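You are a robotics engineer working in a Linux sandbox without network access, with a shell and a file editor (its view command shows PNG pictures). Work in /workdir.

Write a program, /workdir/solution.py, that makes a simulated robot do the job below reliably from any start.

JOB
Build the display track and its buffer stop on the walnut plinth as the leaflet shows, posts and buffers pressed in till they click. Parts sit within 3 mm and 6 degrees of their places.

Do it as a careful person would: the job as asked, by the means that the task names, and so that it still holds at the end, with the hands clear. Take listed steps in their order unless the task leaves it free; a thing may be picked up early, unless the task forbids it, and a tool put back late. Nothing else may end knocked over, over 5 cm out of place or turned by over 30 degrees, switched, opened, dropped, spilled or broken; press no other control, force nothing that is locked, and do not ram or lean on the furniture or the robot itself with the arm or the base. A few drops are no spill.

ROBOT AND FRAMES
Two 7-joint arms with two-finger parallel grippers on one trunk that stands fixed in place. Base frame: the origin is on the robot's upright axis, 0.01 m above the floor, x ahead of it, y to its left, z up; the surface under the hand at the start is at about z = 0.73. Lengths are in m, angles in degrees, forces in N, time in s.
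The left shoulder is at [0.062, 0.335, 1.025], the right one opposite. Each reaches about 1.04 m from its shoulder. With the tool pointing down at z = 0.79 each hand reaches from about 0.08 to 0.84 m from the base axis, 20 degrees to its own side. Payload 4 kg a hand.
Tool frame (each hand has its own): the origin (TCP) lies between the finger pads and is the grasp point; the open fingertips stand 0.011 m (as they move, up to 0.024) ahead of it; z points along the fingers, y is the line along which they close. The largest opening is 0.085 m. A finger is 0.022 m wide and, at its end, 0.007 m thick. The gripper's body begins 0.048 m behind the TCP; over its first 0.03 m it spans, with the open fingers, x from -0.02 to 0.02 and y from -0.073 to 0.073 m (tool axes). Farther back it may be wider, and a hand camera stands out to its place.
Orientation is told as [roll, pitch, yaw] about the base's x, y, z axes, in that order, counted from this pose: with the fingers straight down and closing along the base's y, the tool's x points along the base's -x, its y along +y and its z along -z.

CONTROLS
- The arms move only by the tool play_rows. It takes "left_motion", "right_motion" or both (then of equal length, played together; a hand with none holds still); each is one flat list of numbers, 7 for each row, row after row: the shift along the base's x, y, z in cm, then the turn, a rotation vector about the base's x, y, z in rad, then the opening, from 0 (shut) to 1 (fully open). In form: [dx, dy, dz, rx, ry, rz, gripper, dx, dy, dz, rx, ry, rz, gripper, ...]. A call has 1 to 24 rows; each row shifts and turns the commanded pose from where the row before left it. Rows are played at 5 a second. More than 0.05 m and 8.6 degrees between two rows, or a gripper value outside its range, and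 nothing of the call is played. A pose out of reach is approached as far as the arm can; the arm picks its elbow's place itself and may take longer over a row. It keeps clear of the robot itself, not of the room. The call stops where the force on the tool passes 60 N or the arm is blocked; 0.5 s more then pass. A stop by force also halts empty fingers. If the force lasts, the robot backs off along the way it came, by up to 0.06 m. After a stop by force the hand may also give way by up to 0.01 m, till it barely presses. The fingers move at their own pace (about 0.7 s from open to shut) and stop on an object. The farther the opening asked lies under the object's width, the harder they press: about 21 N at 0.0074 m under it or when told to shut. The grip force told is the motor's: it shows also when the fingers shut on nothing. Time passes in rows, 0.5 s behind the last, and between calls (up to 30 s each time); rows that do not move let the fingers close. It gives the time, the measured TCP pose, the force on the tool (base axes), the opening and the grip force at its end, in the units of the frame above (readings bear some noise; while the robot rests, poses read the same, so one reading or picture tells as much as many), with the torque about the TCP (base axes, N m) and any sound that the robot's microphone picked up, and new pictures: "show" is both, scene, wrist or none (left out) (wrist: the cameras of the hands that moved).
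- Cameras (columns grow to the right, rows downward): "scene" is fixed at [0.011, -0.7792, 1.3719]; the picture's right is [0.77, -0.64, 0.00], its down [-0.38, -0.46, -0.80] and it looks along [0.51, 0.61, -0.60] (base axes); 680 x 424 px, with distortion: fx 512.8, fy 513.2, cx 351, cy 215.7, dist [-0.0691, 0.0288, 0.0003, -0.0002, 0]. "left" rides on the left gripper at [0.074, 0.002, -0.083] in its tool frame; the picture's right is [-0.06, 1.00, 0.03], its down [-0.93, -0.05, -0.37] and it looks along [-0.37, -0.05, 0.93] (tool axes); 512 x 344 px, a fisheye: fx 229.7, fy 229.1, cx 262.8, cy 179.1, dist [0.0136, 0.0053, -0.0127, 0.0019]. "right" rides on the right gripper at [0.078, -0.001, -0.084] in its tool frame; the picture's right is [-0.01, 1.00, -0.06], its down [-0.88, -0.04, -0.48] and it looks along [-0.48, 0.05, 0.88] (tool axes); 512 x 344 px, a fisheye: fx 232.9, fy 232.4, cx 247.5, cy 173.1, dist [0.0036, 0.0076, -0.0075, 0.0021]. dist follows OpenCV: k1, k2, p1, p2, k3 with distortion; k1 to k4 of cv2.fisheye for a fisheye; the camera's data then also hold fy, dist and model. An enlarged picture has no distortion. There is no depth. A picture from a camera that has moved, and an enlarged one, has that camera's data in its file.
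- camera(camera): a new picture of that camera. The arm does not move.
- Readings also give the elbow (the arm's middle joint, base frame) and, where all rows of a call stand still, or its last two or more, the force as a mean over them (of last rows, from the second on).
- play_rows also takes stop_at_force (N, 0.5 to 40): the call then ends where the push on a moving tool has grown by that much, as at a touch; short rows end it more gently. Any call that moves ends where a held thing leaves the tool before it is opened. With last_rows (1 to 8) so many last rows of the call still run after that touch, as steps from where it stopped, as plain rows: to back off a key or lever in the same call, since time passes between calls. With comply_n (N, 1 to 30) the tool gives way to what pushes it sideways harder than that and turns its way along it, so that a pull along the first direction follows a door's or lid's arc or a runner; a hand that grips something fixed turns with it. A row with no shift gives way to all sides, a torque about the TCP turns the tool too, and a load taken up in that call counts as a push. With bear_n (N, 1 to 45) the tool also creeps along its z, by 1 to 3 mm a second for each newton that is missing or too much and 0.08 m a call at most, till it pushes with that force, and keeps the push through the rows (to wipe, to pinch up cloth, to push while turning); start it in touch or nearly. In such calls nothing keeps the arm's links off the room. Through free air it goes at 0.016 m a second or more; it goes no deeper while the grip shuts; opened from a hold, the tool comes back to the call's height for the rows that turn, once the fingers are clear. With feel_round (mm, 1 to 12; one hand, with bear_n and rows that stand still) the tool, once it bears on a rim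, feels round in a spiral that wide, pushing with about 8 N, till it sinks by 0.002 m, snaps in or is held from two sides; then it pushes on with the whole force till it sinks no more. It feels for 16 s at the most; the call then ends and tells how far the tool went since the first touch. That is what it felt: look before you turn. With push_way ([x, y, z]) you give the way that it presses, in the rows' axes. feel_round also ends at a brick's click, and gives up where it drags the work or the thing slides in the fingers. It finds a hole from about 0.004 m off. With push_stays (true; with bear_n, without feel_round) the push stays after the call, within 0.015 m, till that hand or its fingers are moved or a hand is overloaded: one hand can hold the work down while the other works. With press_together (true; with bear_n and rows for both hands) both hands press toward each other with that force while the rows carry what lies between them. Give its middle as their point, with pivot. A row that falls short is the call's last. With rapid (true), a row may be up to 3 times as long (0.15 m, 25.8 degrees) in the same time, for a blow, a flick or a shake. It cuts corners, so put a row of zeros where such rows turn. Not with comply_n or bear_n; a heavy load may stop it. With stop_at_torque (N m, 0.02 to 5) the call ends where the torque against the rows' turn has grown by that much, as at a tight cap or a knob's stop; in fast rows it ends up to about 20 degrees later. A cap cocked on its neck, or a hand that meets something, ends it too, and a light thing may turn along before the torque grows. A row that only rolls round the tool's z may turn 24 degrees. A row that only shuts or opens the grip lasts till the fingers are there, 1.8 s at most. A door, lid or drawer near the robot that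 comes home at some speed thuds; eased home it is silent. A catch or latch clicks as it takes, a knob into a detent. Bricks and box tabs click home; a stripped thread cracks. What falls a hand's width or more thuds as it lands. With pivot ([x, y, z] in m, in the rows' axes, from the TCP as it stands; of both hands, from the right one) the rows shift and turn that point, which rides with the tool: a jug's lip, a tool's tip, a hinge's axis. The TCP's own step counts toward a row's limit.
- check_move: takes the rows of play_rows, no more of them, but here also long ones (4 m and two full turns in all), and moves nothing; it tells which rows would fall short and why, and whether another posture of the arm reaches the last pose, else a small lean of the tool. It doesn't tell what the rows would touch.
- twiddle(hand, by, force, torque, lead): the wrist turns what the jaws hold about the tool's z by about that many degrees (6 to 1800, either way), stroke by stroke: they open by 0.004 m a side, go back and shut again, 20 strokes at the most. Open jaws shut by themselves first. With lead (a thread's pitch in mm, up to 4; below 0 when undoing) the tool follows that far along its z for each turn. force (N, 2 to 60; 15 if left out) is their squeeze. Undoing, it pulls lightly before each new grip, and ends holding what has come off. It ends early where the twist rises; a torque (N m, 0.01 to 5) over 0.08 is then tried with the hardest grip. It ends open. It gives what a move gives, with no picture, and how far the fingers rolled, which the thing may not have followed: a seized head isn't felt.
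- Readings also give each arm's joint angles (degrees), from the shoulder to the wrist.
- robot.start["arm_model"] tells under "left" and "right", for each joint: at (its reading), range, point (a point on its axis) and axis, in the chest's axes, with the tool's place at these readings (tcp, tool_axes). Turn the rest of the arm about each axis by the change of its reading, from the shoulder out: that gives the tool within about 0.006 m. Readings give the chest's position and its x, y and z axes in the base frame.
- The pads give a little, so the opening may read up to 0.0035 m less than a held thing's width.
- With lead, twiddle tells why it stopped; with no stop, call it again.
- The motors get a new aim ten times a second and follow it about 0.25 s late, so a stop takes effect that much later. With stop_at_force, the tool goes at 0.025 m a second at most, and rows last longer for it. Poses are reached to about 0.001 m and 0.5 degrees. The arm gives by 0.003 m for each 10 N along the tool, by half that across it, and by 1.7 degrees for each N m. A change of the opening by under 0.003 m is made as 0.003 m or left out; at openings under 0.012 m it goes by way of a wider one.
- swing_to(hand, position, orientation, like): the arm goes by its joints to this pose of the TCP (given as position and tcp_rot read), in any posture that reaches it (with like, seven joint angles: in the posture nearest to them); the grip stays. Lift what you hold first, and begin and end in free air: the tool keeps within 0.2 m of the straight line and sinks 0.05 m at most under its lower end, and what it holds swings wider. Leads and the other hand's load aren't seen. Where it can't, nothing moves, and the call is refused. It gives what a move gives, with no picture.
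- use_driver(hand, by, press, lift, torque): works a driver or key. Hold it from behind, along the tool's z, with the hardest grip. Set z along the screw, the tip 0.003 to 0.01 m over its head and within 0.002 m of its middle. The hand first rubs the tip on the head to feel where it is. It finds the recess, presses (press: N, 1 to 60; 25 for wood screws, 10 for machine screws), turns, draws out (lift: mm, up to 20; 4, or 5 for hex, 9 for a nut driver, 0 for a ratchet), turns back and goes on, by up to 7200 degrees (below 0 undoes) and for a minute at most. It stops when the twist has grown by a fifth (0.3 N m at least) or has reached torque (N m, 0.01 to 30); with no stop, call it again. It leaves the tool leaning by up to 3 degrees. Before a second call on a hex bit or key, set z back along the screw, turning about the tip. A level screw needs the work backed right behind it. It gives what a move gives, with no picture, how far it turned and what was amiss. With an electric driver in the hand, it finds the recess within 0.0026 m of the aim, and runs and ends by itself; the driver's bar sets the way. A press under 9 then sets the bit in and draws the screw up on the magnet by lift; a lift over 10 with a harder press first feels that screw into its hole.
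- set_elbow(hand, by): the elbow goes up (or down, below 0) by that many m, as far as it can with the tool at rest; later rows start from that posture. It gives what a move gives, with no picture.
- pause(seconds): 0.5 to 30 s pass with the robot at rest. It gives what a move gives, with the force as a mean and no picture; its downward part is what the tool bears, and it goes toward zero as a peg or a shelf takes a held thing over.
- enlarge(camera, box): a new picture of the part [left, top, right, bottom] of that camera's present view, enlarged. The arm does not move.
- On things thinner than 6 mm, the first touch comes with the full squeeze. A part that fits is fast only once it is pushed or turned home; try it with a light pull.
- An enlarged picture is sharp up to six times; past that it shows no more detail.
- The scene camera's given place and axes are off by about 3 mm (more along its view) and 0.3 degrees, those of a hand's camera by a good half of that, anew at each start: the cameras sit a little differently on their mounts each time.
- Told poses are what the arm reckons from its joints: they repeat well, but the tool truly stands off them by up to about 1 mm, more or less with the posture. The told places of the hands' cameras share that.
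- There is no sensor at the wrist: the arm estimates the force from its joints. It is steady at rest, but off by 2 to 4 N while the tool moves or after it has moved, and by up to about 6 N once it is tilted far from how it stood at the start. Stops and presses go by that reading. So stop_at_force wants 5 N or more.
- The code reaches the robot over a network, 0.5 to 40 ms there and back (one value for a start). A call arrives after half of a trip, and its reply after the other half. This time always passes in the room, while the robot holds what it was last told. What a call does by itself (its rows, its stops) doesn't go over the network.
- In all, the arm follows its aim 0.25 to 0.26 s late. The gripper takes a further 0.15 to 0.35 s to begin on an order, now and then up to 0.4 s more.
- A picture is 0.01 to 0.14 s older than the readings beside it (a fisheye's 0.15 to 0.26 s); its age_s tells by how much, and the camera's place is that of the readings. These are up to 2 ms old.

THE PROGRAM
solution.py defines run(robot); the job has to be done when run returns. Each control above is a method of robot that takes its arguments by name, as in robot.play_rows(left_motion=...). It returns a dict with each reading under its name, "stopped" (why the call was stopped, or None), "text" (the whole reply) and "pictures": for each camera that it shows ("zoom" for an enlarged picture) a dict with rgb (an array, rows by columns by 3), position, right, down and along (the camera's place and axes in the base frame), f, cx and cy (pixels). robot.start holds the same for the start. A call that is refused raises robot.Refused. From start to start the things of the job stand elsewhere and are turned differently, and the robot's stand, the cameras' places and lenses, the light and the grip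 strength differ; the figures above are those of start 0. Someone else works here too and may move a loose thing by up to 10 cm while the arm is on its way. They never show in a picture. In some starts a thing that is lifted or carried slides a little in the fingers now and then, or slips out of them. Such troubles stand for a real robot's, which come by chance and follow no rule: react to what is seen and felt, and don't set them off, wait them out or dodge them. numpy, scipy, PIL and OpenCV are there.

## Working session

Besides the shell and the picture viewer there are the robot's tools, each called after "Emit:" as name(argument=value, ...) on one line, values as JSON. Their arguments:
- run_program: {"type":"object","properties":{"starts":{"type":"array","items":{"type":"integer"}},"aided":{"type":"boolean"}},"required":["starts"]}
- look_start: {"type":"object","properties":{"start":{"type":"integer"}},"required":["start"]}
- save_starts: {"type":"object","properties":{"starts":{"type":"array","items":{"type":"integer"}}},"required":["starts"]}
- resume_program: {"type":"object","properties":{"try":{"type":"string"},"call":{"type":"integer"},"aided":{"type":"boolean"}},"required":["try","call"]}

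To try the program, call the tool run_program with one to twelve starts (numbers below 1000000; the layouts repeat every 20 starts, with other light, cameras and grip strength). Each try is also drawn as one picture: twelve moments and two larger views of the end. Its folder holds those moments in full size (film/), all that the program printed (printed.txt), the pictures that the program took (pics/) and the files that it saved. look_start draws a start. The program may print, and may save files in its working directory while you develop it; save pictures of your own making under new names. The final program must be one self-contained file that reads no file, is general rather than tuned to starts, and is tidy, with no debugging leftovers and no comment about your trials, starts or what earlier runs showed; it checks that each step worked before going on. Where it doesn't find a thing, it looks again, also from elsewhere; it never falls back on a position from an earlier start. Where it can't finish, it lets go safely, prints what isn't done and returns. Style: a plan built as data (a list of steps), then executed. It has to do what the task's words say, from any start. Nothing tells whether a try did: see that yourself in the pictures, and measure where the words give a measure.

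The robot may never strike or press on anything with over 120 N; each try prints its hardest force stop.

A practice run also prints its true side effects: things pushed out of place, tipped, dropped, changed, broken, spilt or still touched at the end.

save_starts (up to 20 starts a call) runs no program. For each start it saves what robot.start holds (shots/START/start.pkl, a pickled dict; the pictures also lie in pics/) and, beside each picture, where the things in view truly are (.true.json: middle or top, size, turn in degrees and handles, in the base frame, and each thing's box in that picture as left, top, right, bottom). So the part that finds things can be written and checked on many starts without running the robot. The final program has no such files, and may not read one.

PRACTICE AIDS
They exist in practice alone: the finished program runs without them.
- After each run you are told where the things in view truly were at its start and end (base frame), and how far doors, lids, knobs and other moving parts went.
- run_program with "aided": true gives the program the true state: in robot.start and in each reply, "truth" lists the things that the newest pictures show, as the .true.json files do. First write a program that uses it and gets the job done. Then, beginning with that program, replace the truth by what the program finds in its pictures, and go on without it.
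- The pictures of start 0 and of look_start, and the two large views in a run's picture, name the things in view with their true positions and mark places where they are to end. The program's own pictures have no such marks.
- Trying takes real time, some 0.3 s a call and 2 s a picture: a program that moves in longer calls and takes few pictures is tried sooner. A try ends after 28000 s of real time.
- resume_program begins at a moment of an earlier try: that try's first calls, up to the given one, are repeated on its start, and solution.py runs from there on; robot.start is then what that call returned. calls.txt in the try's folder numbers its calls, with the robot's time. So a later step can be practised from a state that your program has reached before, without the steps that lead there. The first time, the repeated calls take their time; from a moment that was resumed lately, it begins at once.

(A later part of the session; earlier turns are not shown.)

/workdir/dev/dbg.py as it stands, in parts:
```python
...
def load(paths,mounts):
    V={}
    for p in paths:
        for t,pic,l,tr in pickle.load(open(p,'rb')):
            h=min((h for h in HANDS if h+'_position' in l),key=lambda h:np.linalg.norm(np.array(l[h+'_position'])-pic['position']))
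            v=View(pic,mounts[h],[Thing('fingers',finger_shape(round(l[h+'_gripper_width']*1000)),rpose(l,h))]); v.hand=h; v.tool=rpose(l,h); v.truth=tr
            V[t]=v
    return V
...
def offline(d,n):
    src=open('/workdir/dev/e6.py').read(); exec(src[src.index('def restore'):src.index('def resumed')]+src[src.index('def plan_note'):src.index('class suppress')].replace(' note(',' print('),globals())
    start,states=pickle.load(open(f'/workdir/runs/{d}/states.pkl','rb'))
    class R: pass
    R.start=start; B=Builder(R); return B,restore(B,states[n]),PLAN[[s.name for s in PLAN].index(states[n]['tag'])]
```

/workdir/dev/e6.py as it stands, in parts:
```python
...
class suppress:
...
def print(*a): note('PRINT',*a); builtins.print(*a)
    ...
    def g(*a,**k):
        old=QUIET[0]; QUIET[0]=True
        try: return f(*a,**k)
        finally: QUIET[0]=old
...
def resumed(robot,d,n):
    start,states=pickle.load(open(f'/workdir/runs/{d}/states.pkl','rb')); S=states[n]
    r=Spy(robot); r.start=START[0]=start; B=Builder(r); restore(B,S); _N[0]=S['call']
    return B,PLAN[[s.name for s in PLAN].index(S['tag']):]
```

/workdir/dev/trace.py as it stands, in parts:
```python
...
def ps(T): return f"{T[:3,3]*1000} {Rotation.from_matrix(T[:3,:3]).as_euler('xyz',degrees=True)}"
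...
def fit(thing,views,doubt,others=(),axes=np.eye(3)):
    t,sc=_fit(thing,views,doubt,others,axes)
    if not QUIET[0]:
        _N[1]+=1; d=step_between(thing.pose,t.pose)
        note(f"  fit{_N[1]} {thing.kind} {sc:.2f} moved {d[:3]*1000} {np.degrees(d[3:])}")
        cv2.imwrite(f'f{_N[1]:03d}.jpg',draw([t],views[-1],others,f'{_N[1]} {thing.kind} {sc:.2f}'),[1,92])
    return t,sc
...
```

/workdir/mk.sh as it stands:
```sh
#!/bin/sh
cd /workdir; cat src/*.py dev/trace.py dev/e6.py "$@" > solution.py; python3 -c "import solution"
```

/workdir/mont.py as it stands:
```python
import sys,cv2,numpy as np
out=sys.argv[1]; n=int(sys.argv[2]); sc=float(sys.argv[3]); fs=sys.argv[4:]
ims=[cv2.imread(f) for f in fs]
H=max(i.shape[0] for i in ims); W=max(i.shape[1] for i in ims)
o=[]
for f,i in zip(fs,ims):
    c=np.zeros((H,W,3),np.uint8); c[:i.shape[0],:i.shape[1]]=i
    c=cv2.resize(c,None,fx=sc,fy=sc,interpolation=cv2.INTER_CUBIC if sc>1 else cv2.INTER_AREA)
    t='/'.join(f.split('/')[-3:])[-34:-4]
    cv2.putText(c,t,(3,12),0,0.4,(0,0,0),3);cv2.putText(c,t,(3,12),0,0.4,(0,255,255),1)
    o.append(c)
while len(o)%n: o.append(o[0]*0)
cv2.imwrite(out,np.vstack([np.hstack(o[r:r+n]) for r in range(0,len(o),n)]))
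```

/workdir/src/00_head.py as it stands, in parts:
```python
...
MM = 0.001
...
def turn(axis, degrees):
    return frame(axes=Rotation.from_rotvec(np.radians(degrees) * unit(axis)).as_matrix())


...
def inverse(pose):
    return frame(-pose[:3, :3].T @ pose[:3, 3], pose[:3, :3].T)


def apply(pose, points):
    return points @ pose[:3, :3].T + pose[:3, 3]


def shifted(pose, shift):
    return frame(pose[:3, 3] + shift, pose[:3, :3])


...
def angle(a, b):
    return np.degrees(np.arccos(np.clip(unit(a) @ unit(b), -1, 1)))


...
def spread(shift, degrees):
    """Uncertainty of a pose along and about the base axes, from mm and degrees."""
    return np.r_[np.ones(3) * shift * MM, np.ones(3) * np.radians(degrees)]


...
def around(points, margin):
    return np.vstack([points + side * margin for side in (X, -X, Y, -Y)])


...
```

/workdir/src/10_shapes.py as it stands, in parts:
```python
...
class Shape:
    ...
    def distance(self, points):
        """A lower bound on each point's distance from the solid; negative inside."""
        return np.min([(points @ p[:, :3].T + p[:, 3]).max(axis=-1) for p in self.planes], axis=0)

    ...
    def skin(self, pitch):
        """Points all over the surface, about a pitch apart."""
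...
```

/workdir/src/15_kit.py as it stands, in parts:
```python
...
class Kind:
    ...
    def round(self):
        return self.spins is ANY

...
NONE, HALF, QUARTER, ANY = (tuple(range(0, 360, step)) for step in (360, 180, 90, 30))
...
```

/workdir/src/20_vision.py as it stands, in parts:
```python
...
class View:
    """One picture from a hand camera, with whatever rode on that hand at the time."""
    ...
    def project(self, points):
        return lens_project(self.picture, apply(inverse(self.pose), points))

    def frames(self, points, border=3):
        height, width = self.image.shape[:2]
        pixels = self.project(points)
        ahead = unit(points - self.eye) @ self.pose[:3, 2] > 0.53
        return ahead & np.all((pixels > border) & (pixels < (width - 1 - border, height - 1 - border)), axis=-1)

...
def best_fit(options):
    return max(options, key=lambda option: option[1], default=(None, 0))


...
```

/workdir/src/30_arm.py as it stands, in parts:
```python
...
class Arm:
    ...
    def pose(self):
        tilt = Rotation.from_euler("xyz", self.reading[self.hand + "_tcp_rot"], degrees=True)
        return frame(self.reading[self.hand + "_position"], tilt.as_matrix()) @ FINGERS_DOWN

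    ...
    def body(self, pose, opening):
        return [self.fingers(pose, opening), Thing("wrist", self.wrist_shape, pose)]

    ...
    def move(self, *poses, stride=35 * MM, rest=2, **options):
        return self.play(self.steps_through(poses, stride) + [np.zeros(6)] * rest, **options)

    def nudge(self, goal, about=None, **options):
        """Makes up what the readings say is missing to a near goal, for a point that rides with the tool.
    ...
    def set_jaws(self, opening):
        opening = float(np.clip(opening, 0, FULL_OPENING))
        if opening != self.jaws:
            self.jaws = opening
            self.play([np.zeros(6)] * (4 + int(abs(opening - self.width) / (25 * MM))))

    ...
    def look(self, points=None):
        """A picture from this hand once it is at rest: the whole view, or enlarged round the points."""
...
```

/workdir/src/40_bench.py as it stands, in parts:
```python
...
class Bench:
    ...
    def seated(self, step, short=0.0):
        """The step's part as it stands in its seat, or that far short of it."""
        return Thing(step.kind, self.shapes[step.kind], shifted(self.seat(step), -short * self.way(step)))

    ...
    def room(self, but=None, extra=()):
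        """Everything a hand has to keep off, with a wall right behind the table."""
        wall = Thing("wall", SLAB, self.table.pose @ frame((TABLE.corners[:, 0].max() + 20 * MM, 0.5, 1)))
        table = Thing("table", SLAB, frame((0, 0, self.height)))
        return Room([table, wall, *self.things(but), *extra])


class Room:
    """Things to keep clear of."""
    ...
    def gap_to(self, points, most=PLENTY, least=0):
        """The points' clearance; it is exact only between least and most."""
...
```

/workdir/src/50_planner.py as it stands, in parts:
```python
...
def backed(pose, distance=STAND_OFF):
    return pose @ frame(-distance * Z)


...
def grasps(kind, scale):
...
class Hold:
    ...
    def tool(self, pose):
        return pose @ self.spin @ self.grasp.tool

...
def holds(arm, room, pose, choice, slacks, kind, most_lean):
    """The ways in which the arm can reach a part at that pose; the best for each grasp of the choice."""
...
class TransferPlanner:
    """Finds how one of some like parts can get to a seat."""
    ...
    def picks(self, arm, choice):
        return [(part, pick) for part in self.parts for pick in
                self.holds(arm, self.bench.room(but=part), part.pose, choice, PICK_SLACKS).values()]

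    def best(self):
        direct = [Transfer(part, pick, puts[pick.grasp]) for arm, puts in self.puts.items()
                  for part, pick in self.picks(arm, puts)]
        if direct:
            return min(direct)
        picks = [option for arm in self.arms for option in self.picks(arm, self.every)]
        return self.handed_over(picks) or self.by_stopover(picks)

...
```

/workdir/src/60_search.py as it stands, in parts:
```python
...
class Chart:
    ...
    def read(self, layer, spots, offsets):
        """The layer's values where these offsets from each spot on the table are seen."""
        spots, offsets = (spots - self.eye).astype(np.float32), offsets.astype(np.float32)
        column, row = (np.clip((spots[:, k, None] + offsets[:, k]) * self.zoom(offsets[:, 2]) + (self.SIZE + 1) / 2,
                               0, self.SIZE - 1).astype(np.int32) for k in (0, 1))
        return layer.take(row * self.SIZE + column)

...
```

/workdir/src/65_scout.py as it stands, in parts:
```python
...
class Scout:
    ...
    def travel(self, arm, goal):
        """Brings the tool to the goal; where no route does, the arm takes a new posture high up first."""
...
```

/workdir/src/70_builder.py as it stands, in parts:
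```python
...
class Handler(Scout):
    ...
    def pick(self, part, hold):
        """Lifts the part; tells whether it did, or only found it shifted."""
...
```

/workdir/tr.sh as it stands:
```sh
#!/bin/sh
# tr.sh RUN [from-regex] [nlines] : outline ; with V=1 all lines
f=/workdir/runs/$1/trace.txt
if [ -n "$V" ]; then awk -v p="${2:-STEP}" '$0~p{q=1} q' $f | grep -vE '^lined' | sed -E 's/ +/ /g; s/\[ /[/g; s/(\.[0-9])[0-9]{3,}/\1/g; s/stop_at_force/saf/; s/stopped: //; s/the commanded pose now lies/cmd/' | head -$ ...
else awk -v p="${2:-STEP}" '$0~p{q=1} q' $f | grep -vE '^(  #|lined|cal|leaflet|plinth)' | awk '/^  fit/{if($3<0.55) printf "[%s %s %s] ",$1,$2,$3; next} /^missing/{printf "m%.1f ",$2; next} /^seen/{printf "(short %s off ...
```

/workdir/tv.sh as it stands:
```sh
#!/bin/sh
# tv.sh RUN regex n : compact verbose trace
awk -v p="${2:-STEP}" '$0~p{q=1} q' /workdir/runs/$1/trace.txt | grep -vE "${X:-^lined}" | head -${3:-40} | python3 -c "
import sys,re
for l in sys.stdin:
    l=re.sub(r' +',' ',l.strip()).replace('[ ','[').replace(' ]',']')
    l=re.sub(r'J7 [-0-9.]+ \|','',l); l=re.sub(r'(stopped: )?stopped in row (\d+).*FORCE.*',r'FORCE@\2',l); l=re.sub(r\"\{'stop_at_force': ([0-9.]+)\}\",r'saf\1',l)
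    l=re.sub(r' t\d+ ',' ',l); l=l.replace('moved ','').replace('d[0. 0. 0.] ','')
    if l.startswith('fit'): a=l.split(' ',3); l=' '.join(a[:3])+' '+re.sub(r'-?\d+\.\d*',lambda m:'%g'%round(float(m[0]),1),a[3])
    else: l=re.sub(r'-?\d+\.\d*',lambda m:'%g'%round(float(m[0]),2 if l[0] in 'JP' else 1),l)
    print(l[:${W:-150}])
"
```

```bash
cd /workdir && ./tv.sh 019_start101 "fit91 " 52
```

```text
fit91 post 0.50 [0.4 0.4 -0.2] [-0.8 2.2 -0.2]
seen post 2 [-0.3 0.5 -0.2] [-2.3 -0.3 -0.1] short -0.2 off 3.2
#339 r n5 d[16.9 -63 66.4] -> [438.9 -160.7 937.8] F[2.6 -0.4 -0.2] w0 g31.8 
#340 r n7 -> [438.9 -160.7 937.7] F[2.6 -0.3 -0.3] w85.3 g0.1 
fit92 work 0.66 [-0.5 0.2 -0.3] [0.1 -0 0]
fit93 post 0.17 [0.3 0.3 0.4] [-0.1 -1.1 0.4]
fit94 post 0.62 [0.7 0.2 1.1] [-1 2.4 -0.1]
seen post 2 [-0.1 0.7 1.1] [-2.6 -0.5 -0.1] short 1.1 off 3.7
#343 r n16 d[-51.1 66.2 -39.3] -> [388.7 -94.6 898.5] F[1.1 -0.7 -2.8] w85.3 g0.1 
fit95 work 0.57 [0.3 0.3 -0.6] [-0 -0.2 0.2]
fit96 work 0.58 [0.3 0.3 -0.7] [-0 -0.2 0.2]
fit97 post 0.61 [0.1 0.3 0.8] [-0.6 2.4 -0.3]
fit98 post 0.64 [0 0.3 0.9] [-0.6 2.5 -0.3]
seen post 2 [-0.3 0.1 0.9] [-2.6 -0.1 -0.3] short 0.9 off 3.1
PRINT post 2: the post is not in its seat
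#345 l n1 -> [319.2 499.2 974.3] F[-1.1 -1.5 0.6] w85.3 g0 
#346 r n1 -> [388.8 -94.6 898.7] F[1.1 -0.6 -2.9] w85.3 g0 
#348 r n9 d[127.3 105.3 83.2] -> [516.2 10.2 981.2] F[0.1 -0.1 -0.5] w85.3 g0.1 
fit99 work 0.77 [-0.1 -1.1 -0.5] [-0 0.2 -0.1]
STEP post 2 call 349 state 11 cpu 73 missing {}
PLAN post at [419.41 -97.77 781.15] up [0.01 -0.04 1] right lean 2 c2 -> right lean 0 c0
#350 r n6 -> [516.2 10.1 981.4] F[0.1 -0.1 -0.5] w26 g0 
#352 r n9 d[-94.3 -105 -127.7] -> [421.3 -94.9 854.3] F[1.8 0.1 -1.3] w26 g0.1 
fit100 post 0.64 [-0.2 -0.2 0.4] [-0.4 0.4 0.1]
#354 r n2 d[-0.1 0.2 -14.7] -> [420.5 -94.7 839.7] F[1.4 0.1 -0.9] w26 g0.1 
#355 r n1 d[-0.1 -0.6 -30.6] saf8 -> [420.8 -95.8 809] F[-0.1 0.4 -1.5] w26 g0.1 
#356 r n5 -> [420.8 -95.9 809.1] F[2 1.1 0.3] w11.5 g44.4 
#357 r n6 d[0 0 45] -> [421.1 -94.5 854.3] F[0.5 0.3 -9] w11.5 g44.2 
#359 r n3 d[-2.8 -3.6 -12.5] -> [418.9 -98.7 841.9] F[0 2 -7.6] w11.5 g44.7 
fit101 post 0.69 [0.1 -0.1 0.5] [-0.6 0.2 -0]
fit102 work 0.13 [-2.1 -2.5 0.1] [-0.1 0 0.1]
fit103 work 0.21 [6 -2.2 0] [-0.1 -0.1 0.6]
PRINT post 2: the plinth is no longer where it was
#361 l n1 -> [319.3 499.3 974.3] F[-1.2 -1.5 0.4] w85.3 g0.1 
#362 r n1 -> [418.8 -98.9 841.6] F[-0.1 1.8 -7.7] w11.5 g44.7 
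#363 r n7 d[0 0 45] -> [418.8 -99.3 886.6] F[1.7 0 -11.4] w11.5 g45.1 
#365 r n14 d[-17.4 394.8 -44.2] -> [400.1 294.7 841.3] F[1.2 -1.7 -4.5] w11.5 g45.1 
#366 r n18 d[1.3 0.8 -53.9] saf6 -> [401.6 294.7 813.7] F[1.9 -3.6 -3.6] w11.5 g44.5  FORCE@13
#367 r n4 -> [401.5 294.5 814] F[2 -1 -0.6] w25.5 g0.1 
#368 r n6 d[-0.2 -1.8 45] -> [401.3 293.8 858.1] F[1 -0.1 -1.1] w25.5 g0 
#370 r n13 d[63.4 -318.4 128.6] -> [465.8 -23.8 987.5] F[1.2 0.1 -1.3] w25.5 g0 
#371 r n6 -> [465.9 -23.4 986.9] F[0.8 0 -0.9] w85.3 g0.1 
fit104 work 0.01 [-4.3 -0.4 0] [0 -0 0.7]
fit105 work 0.07 [-2.8 -11.5 -0] [-0 -0 1.2]
fit106 work 0.07 [-3.5 -11.2 0.1] [-0 0 0.8]
fit107 work 0.09 [-0.9 -1.5 0.2] [-0.1 0.1 0.6]
fit108 work 0.09 [-12 -5.8 0.2] [-0 0.2 -1.3]
#377 r n7 d[-92.8 71.2 -27.3] -> [372.6 47.2 959.6] F[-0.5 -0.5 -1.2] w85.3 g0 
fit109 work 0.01 [9 -0.6 0.2] [-0.1 -0.1 0.8]
fit110 work 0.08 [-10.4 16.9 -0] [0 0 -1.8]
fit111 work 0.07 [-10.5 13.9 -0] [-0 0 -2.3]
#382 r n9 d[35.5 -127.9 -26.5] -> [408 -80.9 933.2] F[1.2 -0.7 -2.3] w85.3 g0.1 
```

```bash
cd /workdir && for s in 101 102 103 104 106 107 108; do echo "== $s"; awk '/STEP post 1/{q=1} /STEP buffer 1/{q=0} q' runs/019_start$s/trace.txt | grep -E "^STEP|^seen|^missing|snap|: (25|40)\}|PRINT" | python3 -c "
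import sys,re
o=[]
for l in sys.stdin:
    l=re.sub(r' +',' ',l.strip()).replace('[ ','[')
    if l.startswith('STEP'): o.append('\n'+l.split(' call')[0][5:]+':')
    elif l.startswith('seen'): a=re.findall(r'\[([^]]*)\]',l); o.append('(z%.1f tilt %.1f %.1f)'%(float(a[0].split()[2]),*map(float,a[1].split()[:2])))
    elif l.startswith('missing'): o.append('m%.1f'%float(l.split()[1]))
    elif l.startswith('PRINT'): pass
    else: o.append(('SNAP' if 'snap' in l else 'press')+''.join(re.findall(r'force.: (\d+)',l))+('' if 'w0.0' in l else 'g'+re.findall(r' g(\d+)',l)[0]))
print(' '.join(o)[1:620])
"; done
```

```text
== 101
post 1: m7.8 SNAP20g44 m0.4 (z0.4 tilt -0.3 -0.2) 
post 2: m5.5 m3.1 (z2.5 tilt -0.4 -0.5) SNAP25 (z-0.2 tilt -2.3 -0.3) (z1.1 tilt -2.6 -0.5) (z0.9 tilt -2.6 -0.1) 
post 2:
== 102
post 1: m8.2 m6.6 (z7.8 tilt 0.2 0.8) SNAP25 (z0.1 tilt 0.1 -0.2) (z3.0 tilt 0.5 0.2) 
post 2: m6.3 m5.0 (z6.2 tilt -0.4 0.0) SNAP25 (z-0.5 tilt -2.4 -0.2) (z0.6 tilt -2.6 -0.0) (z1.0 tilt -2.9 0.2) 
post 2:
== 103
post 1: m4.9 SNAP10g24 m1.1 (z0.3 tilt -0.1 -0.5) 
post 2: SNAP7g24 m-0.7 (z0.7 tilt -0.7 -0.4) 
beam: m0.5 (z0.3 tilt 0.0 -0.2)
== 104
post 1: 
post 1: 
post 1: m4.6 SNAP20g95 m0.1 (z0.5 tilt -0.1 -0.2) 
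post 2: m4.7 SNAP20g96 m-0.1 (z0.3 tilt -0.1 -0.3) 
beam: m0.0 (z0.1 tilt -0.1 -0.5)
== 106
post 1: m8.8 SNAP20g94 m2.1 (z0.4 tilt -0.2 -0.2) 
post 2: m5.4 SNAP20g93 m-0.1 (z0.6 tilt 0.1 -0.4) 
beam: m4.8 m4.1 m4.2 m19.9 m3.2 m3.2 m3.1 m20.1 m3.9 m3.8 m3.8 m18.6 m4.7 m4.7 m4.6 m19.6 
beam: m4.2 m3.9 m3.9 m19.2 m4.5 m4.4 m4.7 m19.6 m3.7 m3.7 m3.4 m18.9 m4.6 m4.2 m4.1 m19.9 
beam: m3.9 m4.0 m3.9 m19.7 m4.1 m4.0 m4.0 m19.7 m3.6 m3.5 m3.2 m19.5 m5.1 m5.4 m5.4 m19.3 
beam: m4.4 m3.7 m3.6 m18.9 m4.2 m4.1 m3.3 m19.4 m4.4 m4.1 m3.5 m18.9 m4.2 m3.8 m3.5 m19.4 
beam: m4.2 m4.1 m3.7 m19.4 m4.3 m4.0 m4.1 m19.2 m4.2 m4.0 m3.2 m19.1 m3.9 m3.0 m3.0 m19.9 
beam: m4.1 m4.0 m3.0 m19.3 m3.3 m3.0 m3.1 m19.2 m3.9 m3.8 m3.9
== 107
post 1: SNAP7g49 m1.5 (z0.7 tilt 0.0 0.0) 
post 2: SNAP7g49 m1.2 (z0.8 tilt 0.4 -0.2) 
beam: m6.4 m5.6 m5.1 m21.6 m4.3 m2.9 m1.3 (z0.6 tilt 0.3 -0.1)
== 108
post 1: m9.2 m6.3 (z6.8 tilt -0.0 0.5) press25 (z7.7 tilt -1.4 0.2) (z1.7 tilt -3.6 -0.9) (z2.6 tilt -4.0 -0.2) 
post 1: 
post 1: m14.1 m14.1 m14.1 m14.1 m13.8 m14.0 m14.0 m14.1 m14.1 m14.2 m14.2 m14.4 m14.4 m14.4 m13.9 m13.9 m14.0 m14.0 m13.7 m13.7 m13.7 m13.8 m13.7 m13.9 m13.9 m13.8 m13.9 m13.8 
post 1: m8.4 m5.6 (z5.8 tilt 0.2 0.2) press25 (z2.1 tilt -0.7 -0.8) (z3.6 tilt -4.2 0.6) (z4.4 tilt -4.2 0.9) 
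post 1: m9.8 m6.5 (z6.4 tilt -0.4 0.5) press25 (z6.1 tilt 1.2 -0.6) (z3.6 tilt 4.8 -1.1) (z3.0 tilt 5.0 -1.4) 
post 1: m8.4 m4.9 (z6.0 tilt 0.0 0.0) press25 (z2.3 tilt -0.0 -0.0) (z2.4 tilt -4.1 -0.8) (z3.2 ti
```

```bash
cd /workdir && X="^  #" ./tv.sh 019_start106 "STEP beam" 24
```

```text
STEP beam call 286 state 10 cpu 55 missing {}
PLAN beam at [385.86 -173.77 750.73] up [-0 1 0] right lean 0 c58 -> left lean 15 c8 MEET [457.27 -4.34 819.38]
fit86 beam 0.81 [0.2 0.4 0.3] [0.1 -0.6 -0]
fit87 beam 0.83 [0.8 0 -0.3] [0.1 -0.3 -0.2]
fit88 beam 0.86 [-0 0.3 0.2] [-0.3 0 0.2]
fit89 beam 0.72 [0.2 -0.4 -0.2] [0.1 -0.6 0.2]
fit90 work 0.62 [-0.3 0.1 -0.5] [-0.1 -0.3 0.2]
fit91 beam 0.66 [-0 0.1 -0.4] [0.1 -0.2 -0.1]
fit92 work 0.58 [-0.5 0 -1] [0 -0.2 0.1]
fit93 work 0.58 [-0.5 0 -1] [0 -0.2 0.1]
lined 20.7 [0.3 -0.1 20.4 7.7 0.8 7.3]
lined 18.7 [0.3 0.1 19.3 7.7 0.7 -1.4]
missing 4.8
missing 4.1
missing 4.2
missing 19.9
fit94 beam 0.72 [0.2 -0.3 -0.1] [0.1 -0 0.1]
fit95 work 0.60 [0.6 -0.4 -0.5] [0 -0.3 -0]
fit96 work 0.60 [0.6 -0.4 -0.5] [0 -0.3 -0]
lined 20.7 [-0.5 -0.4 19.5 5.8 -0.4 8.1]
lined 18.7 [0.2 -0 19.8 5.8 -0.4 -0.7]
missing 3.2
missing 3.2
missing 3.1
```

```bash
cd /workdir && ./tv.sh 019_start106 "fit93 " 14; python3 mont.py /tmp/m.png 2 1 runs/019_start106/f091.jpg runs/019_start106/f092.jpg
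```

```text
fit93 work 0.58 [-0.5 0 -1] [0 -0.2 0.1]
#317 l n2 d[-0.3 0.9 -3.5] -> [529.8 -54.7 854.1] F[-0.3 0.7 0.8] w12.9 g94 
#318 l n2 d[-0.3 0.1 -1.7] -> [529.8 -54.4 853] F[0.3 0.5 0.1] w12.9 g93.6 
#319 l n12 d[0 0 -23.3] saf7 -> [530.4 -54.8 838.5] F[-1.3 0.3 -0.4] w12.9 g93.6  FORCE@12
missing 4.8
#320 l n24 d[0 0 -2] -> [529.3 -54.8 838.2] F[-0.5 0.7 2.7] w12.9 g93.6 
#321 l n5 d[0 0 -8.5] saf7 -> [529.7 -54.9 837.8] F[-0.6 -0.9 0.6] w12.9 g93.9  FORCE@5
missing 4.1
#322 l n24 d[0 0 -2] -> [529.6 -54.6 837.8] F[-0.6 1.5 3.9] w12.9 g93.8 
#323 l n5 d[0 0 -8.1] saf7 -> [530 -54.5 837.9] F[-0.3 0.9 1.1] w12.9 g93.9  FORCE@5
missing 4.2
#324 l n4 d[-0 -0 15.5] -> [530 -54.2 853.6] F[0.1 1.1 -1.5] w12.9 g93.9 
missing 19.9
#325 l n3 d[-0.5 0.1 4] -> [530 -54.1 857.9] F[0.1 0.9 -0.9] w12.9 g93.4 
```

View /tmp/m.png

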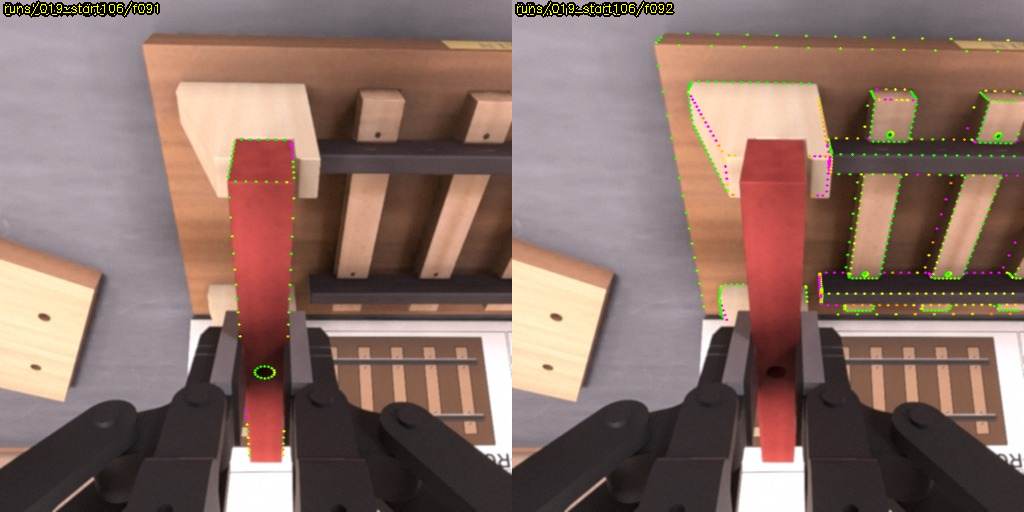

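```bash
cd /workdir && cat > /tmp/x.py <<'E'
def run(robot):
    B,steps=resumed(robot,'019_start101',11); b=B.bench; arm=B.arms[1]; step=steps[0]
    post=[p for p in b.loose if p.kind=='post'][0]; b.loose.remove(post)
    try:
        seat=b.seat(step)
        hs=holds(arm,b.room(),seat,grasps('post',b.scale),(14,),'post',5)
        h=min(hs.values(),key=lambda h:h.cost); tool=h.tool(seat)
        def meas(tag):
            nonlocal post
            v=arm.look(around(post.corners,10*MM))
            post,sc=best_fit(fit(p,[v],spread(np.array([1,1,.3]),2),[b.plinth]) for p in (post,b.seated(step)))
            print(tag,round(sc,2),ps(inverse(seat)@post.pose),'top',apply(inverse(seat)@post.pose,np.array([0,0,.052]))*1000)
        arm.set_jaws(h.opening); B.travel(arm,backed(tool)); meas('start')
        side=seat[:3,1]
        for reach in (-6,-7.5,-9,-11,8,10):
            arm.move(tool); arm.nudge(tool); base=arm.aim; F0=np.array(arm.reading['right_contact_force']); out=[]
            for d in np.arange(3,abs(reach)+.1,1)*np.sign(reach):
                arm.move(shifted(base,d*MM*side),rest=1)
                out.append('%.1f:%.1f'%((arm.pose[:3,3]-tool[:3,3])@side*1000,(np.array(arm.reading['right_contact_force'])-F0)@side))
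            arm.move(base); arm.move(backed(base)); print(' '.join(out)); meas(reach)
    except Exception as e: print(traceback.format_exc()[-400:])
E
./mk.sh /tmp/x.py
```

```text
(no output)
```

Emit:
resume_program(try="019_start101", call=349)

```text
start 101: the program ran to its end; ended at 563 s after 73 calls; force stops 0; side effects: the hand isn't clear of tk post1; picture: runs/020_start101/film.png
truly, at the start (base frame, m): walnut track plinth middle [0.439, 0.038, 0.744], turned -78.0 degrees; oak sleeper middle [0.538, 0.383, 0.742], turned 32.0 degrees; oak sleeper middle [0.309, 0.286, 0.742], turned -125.0 degrees; oak sleeper middle [0.279, 0.472, 0.742], turned 73.0 degrees; oak sleeper middle [0.396, 0.41, 0.742], turned -7.0 degrees; oak sleeper middle [0.523, 0.463, 0.742], turned 89.0 degrees; oak sleeper middle [0.455, 0.282, 0.742], turned 39.0 degrees; black rail middle [0.3, 0.04, 0.749], turned -73.0 degrees; black rail middle [0.334, 0.051, 0.749], turned -73.0 degrees; red stop beam middle [0.412, -0.31, 0.741], turned 15.0 degrees; brass stop lantern middle [0.339, -0.108, 0.752], turned -72.0 degrees; buffer stop post middle [0.52, -0.215, 0.777], turned 101.0 degrees; buffer stop post middle [0.573, -0.205, 0.777], turned 101.0 degrees; black buffer middle [0.435, -0.178, 0.742], turned -110.0 degrees; black buffer middle [0.63, -0.301, 0.742], turned 161.0 degrees; buffer parts holder middle [0.552, -0.236, 0.742], turned -79.0 degrees
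truly, at the end (base frame, m): walnut track plinth middle [0.439, 0.038, 0.744], turned -78.0 degrees; oak sleeper middle [0.429, 0.087, 0.757], turned 102.0 degrees; oak sleeper middle [0.447, 0.004, 0.757], turned -78.0 degrees; oak sleeper middle [0.456, -0.037, 0.757], turned 102.0 degrees; oak sleeper middle [0.421, 0.128, 0.757], turned -78.0 degrees; oak sleeper middle [0.438, 0.045, 0.757], turned 102.0 degrees; oak sleeper middle [0.412, 0.17, 0.757], turned 102.0 degrees; black rail middle [0.4, 0.059, 0.767], turned -78.0 degrees; black rail middle [0.468, 0.073, 0.767], turned -78.0 degrees; red stop beam middle [0.412, -0.31, 0.741], turned 15.0 degrees; brass stop lantern middle [0.339, -0.108, 0.752], turned -72.0 degrees; buffer stop post middle [0.419, -0.098, 0.781], turned -78.0 degrees; buffer stop post middle [0.515, -0.077, 0.781], turned -78.0 degrees; black buffer middle [0.435, -0.178, 0.742], turned -110.0 degrees; black buffer middle [0.63, -0.301, 0.742], turned 161.0 degrees; grooved rail holder middle [0.317, 0.046, 0.74], turned -74.0 degrees
start 0.56 [-1.06  0.36  0.65] [-2.77 -0.4   0.  ] top [-1.42  2.87 52.59]
-1.8:-0.8 -3.1:-0.3 -3.7:-1.3 -5.6:-0.5
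-6 0.59 [-1.49  0.34  0.79] [-1.77 -0.24  0.01] top [-1.71  1.95 52.76]
-2.8:2.0 -3.6:1.2 -4.6:2.2 -5.9:0.7 -6.7:2.3
-7.5 0.59 [-1.34  0.12  0.88] [-1.1  -0.37 -0.32] top [-1.67  1.12 52.87]
-2.3:0.5 -3.4:0.1 -4.4:0.5 -5.6:-0.5 -6.9:-0.9 -6.9:-0.9 -7.7:0.6
-9 0.64 [-1.35  0.12  0.97] [ 0.64 -0.3  -0.15] top [-1.63 -0.46 52.96]
-3.4:1.9 -4.8:0.8 -5.6:1.3 -6.3:0.2 -7.5:1.4 -7.9:2.5 -8.8:3.1 -9.5:3.6 -9.9:4.9
-11 0.57 [-1.19 -0.19  0.92] [ 3.61 -0.42  0.09] top [-1.57 -3.47 52.82]
3.2:0.5 3.6:0.7 5.2:-0.3 6.2:0.1 7.3:-0.7 7.8:-1.7
8 0.61 [-1.01 -0.23  0.11] [-0.51 -0.35 -0.11] top [-1.33  0.23 52.1 ]
3.5:0.6 4.1:0.6 5.6:0.5 6.3:1.5 7.6:1.0 8.0:-0.3 8.9:-0.8 9.6:-1.7
10 0.5 [ 0.46  0.45 -0.03] [-2.91 -1.18 -0.45] top [-0.59  3.1  51.89]
```

```bash
cd /workdir && X="^zzz" ./tv.sh 019_start104 "STEP buffer 1" 42 | tail -32; for s in 103 107; do ./tr.sh 019_start$s "STEP buffer 1" 3 | sed -E 's/\[fit[^]]*\]//g; s/ +/ /g'; done
```

```text
#529 r n5 -> [782.4 -513.3 773] F[1.6 1 0.7] w20 g95.4 
#530 r n6 d[0 0 45] -> [782.4 -512 818.5] F[0.7 -1.7 0.9] w20 g95.7 
#532 r n20 d[-109.5 287.7 40.9] -> [672.4 -224.5 859.1] F[0.1 0.5 3.1] w20 g94.9 
fit113 buffer 0.58 [0.2 -0.2 -0] [0.1 -0 -1.6]
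fit114 buffer 0.58 [0.2 -0.2 -0.1] [0.1 -0 -1.7]
fit115 work 0.62 [0.9 -0.7 0.1] [-0.1 0.1 -0.2]
fit116 beam 0.00 [0 0 0] [0 0 0]
#534 r n4 d[-0.3 -0.6 -17.5] -> [671.8 -225.4 842.2] F[-0.7 0.1 1] w20 g95.7 
fit117 buffer 0.58 [-0.2 -0.1 0] [-0.1 0 -0]
fit118 buffer 0.58 [-0.2 -0.1 -0] [-0.1 0 -0]
fit119 work 0.68 [0.1 0.1 0.2] [-0.1 0.2 -0]
fit120 beam 0.00 [0 0 0] [0 0 0]
#536 r n2 d[1 -2.3 -0.2] -> [673 -227.5 841.7] F[0.3 1.4 0.4] w20 g96.3 
lined 13.1 [1.5 13.3 -0.4 -0 3.6 -3.1]
#537 r n2 d[-0.4 -2.2 0.3] -> [672.6 -229.8 842] F[-0.4 0.1 0.7] w20 g96 
lined 11.1 [1.2 10.9 -0.1 -0.2 1.9 -1.3]
#538 r n6 d[-0.6 -5.9 0] saf6 -> [671.6 -234.8 842.2] F[-0.3 1.9 0.8] w20 g96 
missing 5.9
#539 r n2 -> [671.6 -234.8 842.3] F[-0.3 2 0.9] w20 g95.6 
fit121 buffer 0.54 [0.2 0 0.1] [-0.1 0 0.2]
fit122 buffer 0.54 [0.2 0.1 0.1] [-0.2 0 0.3]
fit123 buffer 0.54 [0.2 0.1 0.1] [-0.2 0 0.3]
fit124 work 0.66 [0.1 0.1 0.6] [-0.1 -0 -0.1]
fit125 beam 0.00 [0 0 0] [0 0 0]
missing 6
#541 r n4 -> [671.8 -235.7 842.3] F[-1.2 -1.4 2.6] w27.5 g0 
#542 r n6 d[0.3 0.1 45] -> [672.5 -235.5 887.1] F[-0.4 -1.1 1.2] w28 g0 
fit126 work 0.67 [-0.1 -0.4 0.9] [-0.1 0.1 -0.1]
fit127 beam 0.89 [-0 -0.2 -0] [0 -0 -0.1]
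fit128 buffer 0.06 [0.1 -0.6 0.5] [0.1 -0 -0.1]
fit129 buffer 0.05 [0.5 0.7 -0.5] [-0 0 0]
fit130 buffer 0.05 [0.3 -0.5 0.4] [0.1 -0 -0.1]

STEP buffer 1 call 330 state 11 cpu 62 | PLAN buffer at [549 -259 741] up [0.98 0. 0.18] right lean 11 c4 -> right lean 0 c1 | m5.8 m6.5 (short 6.5 off 0.8) (short 0.1 off 0.6) 
STEP buffer 2 call 370 state 12 cpu 68 | PLAN buffer at [513 -135 741] up [0.98 -0. 0.19] right lean 11 c4 -> right lean 1 c1 | m6.1 m6.0 (short 5.4 off 0.4) (short 0.0 off 0.3) 


STEP buffer 1 call 351 state 11 cpu 65 | PLAN buffer at [605 -91.84 747] up [0.98 -0. 0.19] left lean 4 c13 -> left lean 15 c7 | m6.5 m5.7 (short 6.5 off 0.9) (short -0.0 off 0.4) 
STEP buffer 2 call 390 state 12 cpu 72 | PLAN buffer at [726 -114 747 ] up [0.98 0. 0.2 ] right lean 19 c54 -> right lean 19 c60 STOP [464 183 752] [0. -78.69 0. ] | PRINT buffer 2: the fingers did not get hold of the part | 
```

```bash
cd /workdir && python3 mont.py /tmp/m.png 3 0.75 runs/019_start104/f118.jpg runs/019_start104/f124.jpg runs/019_start104/f128.jpg
```

```text
(no output)
```

View /tmp/m.png

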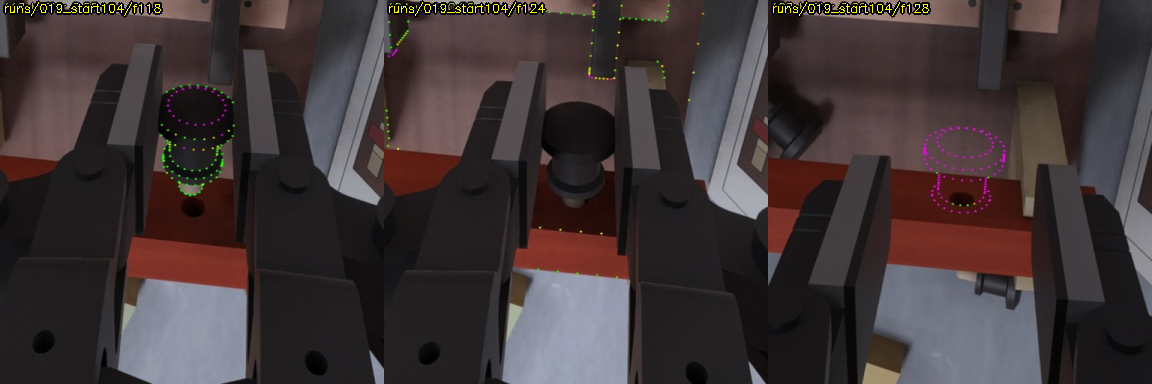

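```bash
cd /workdir && ./tv.sh 019_start107 "STEP buffer 2" 11 | tail -7; grep -A1 "stop_at_force': 8" runs/019_start107/trace.txt | tail -12 | grep "#" | sed -E 's/ +/ /g' | cut -c1-130; ./tr.sh 019_start105 "STEP rail 2" 2
```

```text
#395 r n20 d[388.1 396.4 -166.6] -> [708.9 -104.8 811.5] F[-0.1 -0.7 -0.9] w41.3 g0 
fit117 buffer 0.75 [0.7 0 -0.2] [0.9 0.3 0.4]
#397 r n2 d[5.3 -3 -14.3] -> [714.2 -108.7 797.4] F[-0.4 -1.3 -0.1] w41.3 g0.1 
#398 r n1 d[8 -2.5 -28] saf8 -> [720 -110.1 776.1] F[-4.2 0 0.8] w41.3 g0.1  FORCE@1
#399 r n6 d[-12.8 5.7 42.8] -> [707.7 -104.4 819.2] F[0.3 -1.4 0.2] w41.3 g0.1 
PRINT buffer 2: the fingers did not get hold of the part
#400 l n1 -> [319.4 499.6 978] F[0 0 -0.8] w0 g40.1 
 #427 t649 l n1 d[ 16.73 -1.16 -24.52] {'stop_at_force': 8} -> [ 718. -114.1 774.1] F[-5.3 1.2 2.1] w41.6 g1.2 J7 -56.5 | 
 #428 t650 l n6 d[-23.36 2.36 38.39] -> [ 697.7 -109.3 808.1] F[ 1.6 1.9 -0.9] w41.3 g0.1 J7 -56.3 | 
 #442 t675 l n1 d[ 15.8 -1.42 -24.46] {'stop_at_force': 8} -> [ 717.7 -112.6 775. ] F[ 0.3 1.7 -1.6] w41.6 g0.0 J7 97.9 | stopped 
 #443 t676 l n6 d[-23.52 2.32 38.3 ] -> [ 693.9 -108.9 812.5] F[ 3. 2.2 -1.5] w41.6 g0.1 J7 96.2 | 
 #457 t699 r n1 d[ 15.49 -2.44 -24.94] {'stop_at_force': 8} -> [ 717.5 -109.6 773.3] F[-4.2 -0.8 2. ] w41.6 g1.2 J7 107.8 | 
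 #458 t701 r n6 d[-23.38 2.46 38.37] -> [ 696.7 -110.1 808.3] F[ 2. -1.3 -1.8] w41.3 g0.1 J7 107.3 | 
 #473 t726 r n1 d[ 15.38 -1.6 -24.94] {'stop_at_force': 8} -> [ 717.3 -110.4 772.4] F[-5.5 0.7 4. ] w41.6 g0.6 J7 -60.6 | 
 #474 t728 r n6 d[-23.42 2.65 38.33] -> [ 696.2 -108.9 808.3] F[ 0.9 -0.3 0.5] w41.3 g0.0 J7 -61.1 | 

STEP rail 2 call 247 state 7 cpu 64 | PLAN none ['[628 144 745] [-178 -0.07 103]'] | J rail slot0 score 0.56 at [634 109 746] up [0.01 -0. -1. ] n27 | FOUND state 8 | PLAN none ['[634 109 746] [-179 -0.35 103]'] | J rail slot0 score 0.51 at [646 81.69 740] up [0.01 1. -0. ] n30 | J rail slot0 score 0.42 at [621 101 753] up [0. -0.12 -0.99] n31 | J rail slot2 score 0.57 at [642 78.13 746] up [-0.01 -0.03 -1. ] n33 | FOUND state 9 | PLAN none ['[642 78.13 746] [-178 0.41 103]'] | J rail slot0 score 0.46 at [604 166 745] up [0. -0.16 -0.99] n36 | J rail slot2 score 0.40 at [602 172 747] up [0. -0.12 -0.99] n37 | J rail slot0 score 0.78 at [652 44.25 745] up [0. -0.03 1. ] n38 | FOUND state 10 | PLAN none ['[652 44.25 745] [-1.58 -0.25 104]'] | J rail slot0 score 0.53 at [661 23.7 740] up [0.01 1. -0. ] n41 | J rail slot0 score 0.39 at [618 113 750] up [0.01 -0.12 -0.99] n42 | J rail slot2 s
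```

```bash
cd /workdir && cat dev/dbg.py | grep -nE "^def " ; ls runs/019_start105/film | head -3; ls runs/019_start105/pics | sed -n '1,4p'; python3 - <<'E'
import cv2,glob,numpy as np
a=cv2.imread(sorted(glob.glob('runs/019_start105/film/*.png'))[0]); b=cv2.imread('runs/019_start107/f117.jpg')
c=[cv2.imread(f) for f in sorted(glob.glob('runs/019_start107/film/*.png'))]
print(a.shape,b.shape,len(c))
H=420
r=lambda x:cv2.resize(x,(int(x.shape[1]*H/x.shape[0]),H),interpolation=cv2.INTER_CUBIC)
cv2.imwrite('/tmp/m.png',np.hstack([r(a[40:240,200:440]),r(b),r(c[0][60:260,260:480])]))
E
```

```text
4:def rpose(l,h): return frame(l[h+'_position'],Rotation.from_euler('xyz',l[h+'_tcp_rot'],degrees=True).as_matrix()@FINGERS_DOWN[:3,:3])
5:def load(paths,mounts):
13:def draw(things,v,others=(),k=1,crop=False,label=''):
26:def sheet(ims,n=4,out='/tmp/m.png',k=1):
33:def ps(T): return f"{T[:3,3]*1000} {Rotation.from_matrix(T[:3,:3]).as_euler('xyz',degrees=True)}"
34:def dataset(ids=None):
41:def unpack(p): return View(p[0],Mount(p[1],.7*MM),[Thing('fingers',finger_shape(85),p[2])])
44:def seen(paths):
52:def pics(d,pat):
57:def firsts(d):
59:def offline(d,n):
00_0s.png
01_58s.png
02_90s.png
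000_left.json
000_left.png
000_right.json
000_right.png
(400, 640, 3) (512, 512, 3) 12
```

View /tmp/m.png

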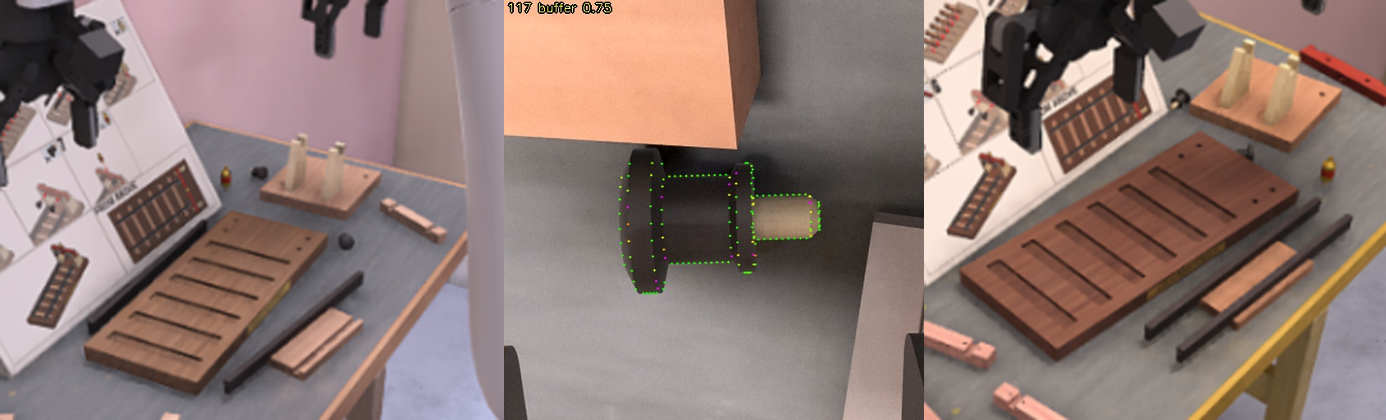

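```bash
cd /workdir && export OMP_NUM_THREADS=1; sed -n 59,63p dev/dbg.py; python3 - <<'E'
exec(open('dev/dbg.py').read())
B,b,step=offline('019_start107',12)
print({k:ps(t.pose) for k,t in b.fixtures.items()}, b.scale)
parts=[p for p in b.loose if p.kind=='buffer']; print(ps(parts[0].pose))
t=TransferPlanner(b,B.arms,parts,b.seat(step),47).best()
tool=t.pick.tool(parts[0].pose); print(ps(tool),t.pick.opening)
f,w=t.pick.arm.body(tool,t.pick.opening)
for th in b.room().things:
    d=[th.distance(apply(tool,x.shape.skin(4*MM))) for x in (f,w)]
    if min(x.min() for x in d)<.03: print(th.kind,[round(x.min()*1000,1) for x in d], f.shape.skin(4*MM)[d[0].argmin()]*1000, w.shape.skin(4*MM)[d[1].argmin()]*1000)
B,b,step=offline('019_start105',7)
p,=[p for p in b.loose if p.kind=='rail']; p.pose=p.pose@turn(X,180); print(ps(inverse(b.plinth.pose)@p.pose), ps(inverse(b.fixtures['leaflet'].pose)@p.pose),b.scale)
for lean in (47,70):
    P=TransferPlanner(b,B.arms,[p],b.seat(step),lean); print([len(P.picks(a,P.every)) for a in B.arms])
res=[]
for g in grasps('rail',b.scale):
  for sp in HALF:
    tool=p.pose@turn(Z,sp)@g.tool
    if tool[2,2]<-.3 and abs(tool[2,1])<.3:
        f,w=B.arms[0].body(tool,g.width+5*MM)
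        res.append((round(1000*b.fixtures['leaflet'].distance(apply(tool,f.shape.skin(4*MM))).min(),1),round(1000*b.fixtures['leaflet'].distance(apply(tool,w.shape.skin(10*MM))).min(),1),round(1000*Room([b.plinth,*b.parts()]).gap_to(apply(tool,f.shape.skin(4*MM)),.02,-1),1),round(angle(tool[:3,2],-Z)),round(g.cost)))
print(sorted(res,key=lambda r:-min(r[:3]))[:6])
E
```

```text
def offline(d,n):
    src=open('/workdir/dev/e6.py').read(); exec(src[src.index('def restore'):src.index('def resumed')]+src[src.index('def plan_note'):src.index('class suppress')].replace(' note(',' print('),globals())
    start,states=pickle.load(open(f'/workdir/runs/{d}/states.pkl','rb'))
    class R: pass
    R.start=start; B=Builder(R); return B,restore(B,states[n]),PLAN[[s.name for s in PLAN].index(states[n]['tag'])]
{'leaflet': '[694.01 120.36 738.47] [0.   0.01 7.87]', 'rest': '[456.11  56.7  750.34] [-0.29 -0.05 93.54]', 'holder': '[ 657.72 -194.14  755.69] [ -0.14   0.06 -77.22]'} 1.0416595595424831
[ 725.81 -110.21  746.13] [  0.06 -78.64 100.87]
[ 721.34 -110.86  769.65] [-168.26   14.69 -166.05] 0.0416039783278758
table [np.float64(1.9), np.float64(72.0)] [11.   28.   22.16] [102.5  22.3 -75.2]
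plinth [np.float64(29.4), np.float64(51.0)] [ 15.    56.92 -35.78] [102.5  22.3 -75.2]
post [np.float64(20.1), np.float64(25.5)] [ 23.    46.   -88.67] [ 16.46  39.73 -95.  ]
beam [np.float64(18.8), np.float64(24.8)] [ 15.    71.14 -74.84] [   8.78   41.25 -102.33]
buffer [np.float64(17.4), np.float64(28.0)] [ 11.25  71.14 -68.84] [  30.   50. -175.]
leaflet [np.float64(9.8), np.float64(25.4)] [-3.2  34.5   5.36] [-60.  23. -77.]
holder [np.float64(5.0), np.float64(54.6)] [ 11.   -24.5   14.56] [102.5  22.3 -75.2]
buffer [np.float64(7.1), np.float64(12.7)] [  9.  -16.  -43.1] [-30.13 -19.93 -77.  ]
[  3.38  86.98 -10.55] [  1.95  -0.25 179.56] [-16.53 -16.13   8.52] [ 1.99 -0.07 92.34] 0.9569091374566236
[0, 0]
[0, 0]
[(np.float64(-1.2), np.float64(33.6), np.float64(0.5), 2, 40), (np.float64(-1.2), np.float64(33.6), np.float64(0.5), 2, 40), (np.float64(-1.9), np.float64(32.8), np.float64(0.4), 2, 28), (np.float64(-1.9), np.float64(32.8), np.float64(0.4), 2, 28), (np.float64(-2.3), np.float64(32.9), np.float64(0.6), 15, 40), (np.float64(-2.3), np.float64(32.1), np.float64(0.6), 15, 40)]
```

```bash
cd /workdir && export OMP_NUM_THREADS=1; sed -n 52,58p dev/dbg.py; python3 - <<'E'
exec(open('dev/dbg.py').read())
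B,b,step=offline('019_start107',12)
L=b.fixtures['leaflet']; print(L.shape.size)
import json
fs=sorted(glob.glob('runs/019_start107/pics/*_right.png'))+sorted(glob.glob('runs/019_start107/pics/*_left.png'))
corner=apply(L.pose,np.array([20,-200,40])*L.shape.size); ims=[]
for f in fs:
    j=json.load(open(f[:-3]+'json')); j['rgb']=cv2.imread(f)[:,:,::-1]; j.setdefault('f',j.get('fx'))
    v=View(j,B.arms['right' in f].mount,[])
    if v.frames(corner[None],40)[0]: ims.append((np.linalg.norm(v.eye-corner),f,v))
ims.sort(key=lambda e:e[0]); out=[]
for d,f,v in [ims[0],ims[1],ims[-1]]:
    c=v.project(corner[None])[0]; K=3
    M=np.array([[K,0,200-K*c[0]],[0,K,200-K*c[1]]]); im=cv2.warpAffine(v.picture['rgb'][:,:,::-1].copy(),M,(400,400),flags=cv2.INTER_CUBIC)
    for u in v.project(apply(L.pose,L.shape.points)): cv2.circle(im,tuple(int(x) for x in M@np.r_[u,1]),2,(0,255,0),-1)
    out.append(im); print(f,d)
cv2.imwrite('/tmp/m.png',np.hstack(out))
E
```

```text
def pics(d,pat):
    import json
    for f in sorted(glob.glob(f'{d}/pics/{pat}.json')):
        if '.true' in f or '/000_' in f: continue
        p=json.load(open(f)); p['rgb']=cv2.imread(f[:-4]+'png')[:,:,::-1].copy(); yield p
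def firsts(d):
    return [View(next(pics(d,'*_'+h)),Mount(),[Thing('fingers',finger_shape(85),frame((.38,.22*s,1.06))@turn(Y,-15)@FINGERS_DOWN)]) for h,s in(('left',1),('right',-1))]
0.0009500000000000001
runs/019_start107/pics/076_right.png 0.3199753789597207
runs/019_start107/pics/000_right.png 0.4050109720049194
runs/019_start107/pics/000_left.png 0.6409076621241412
```

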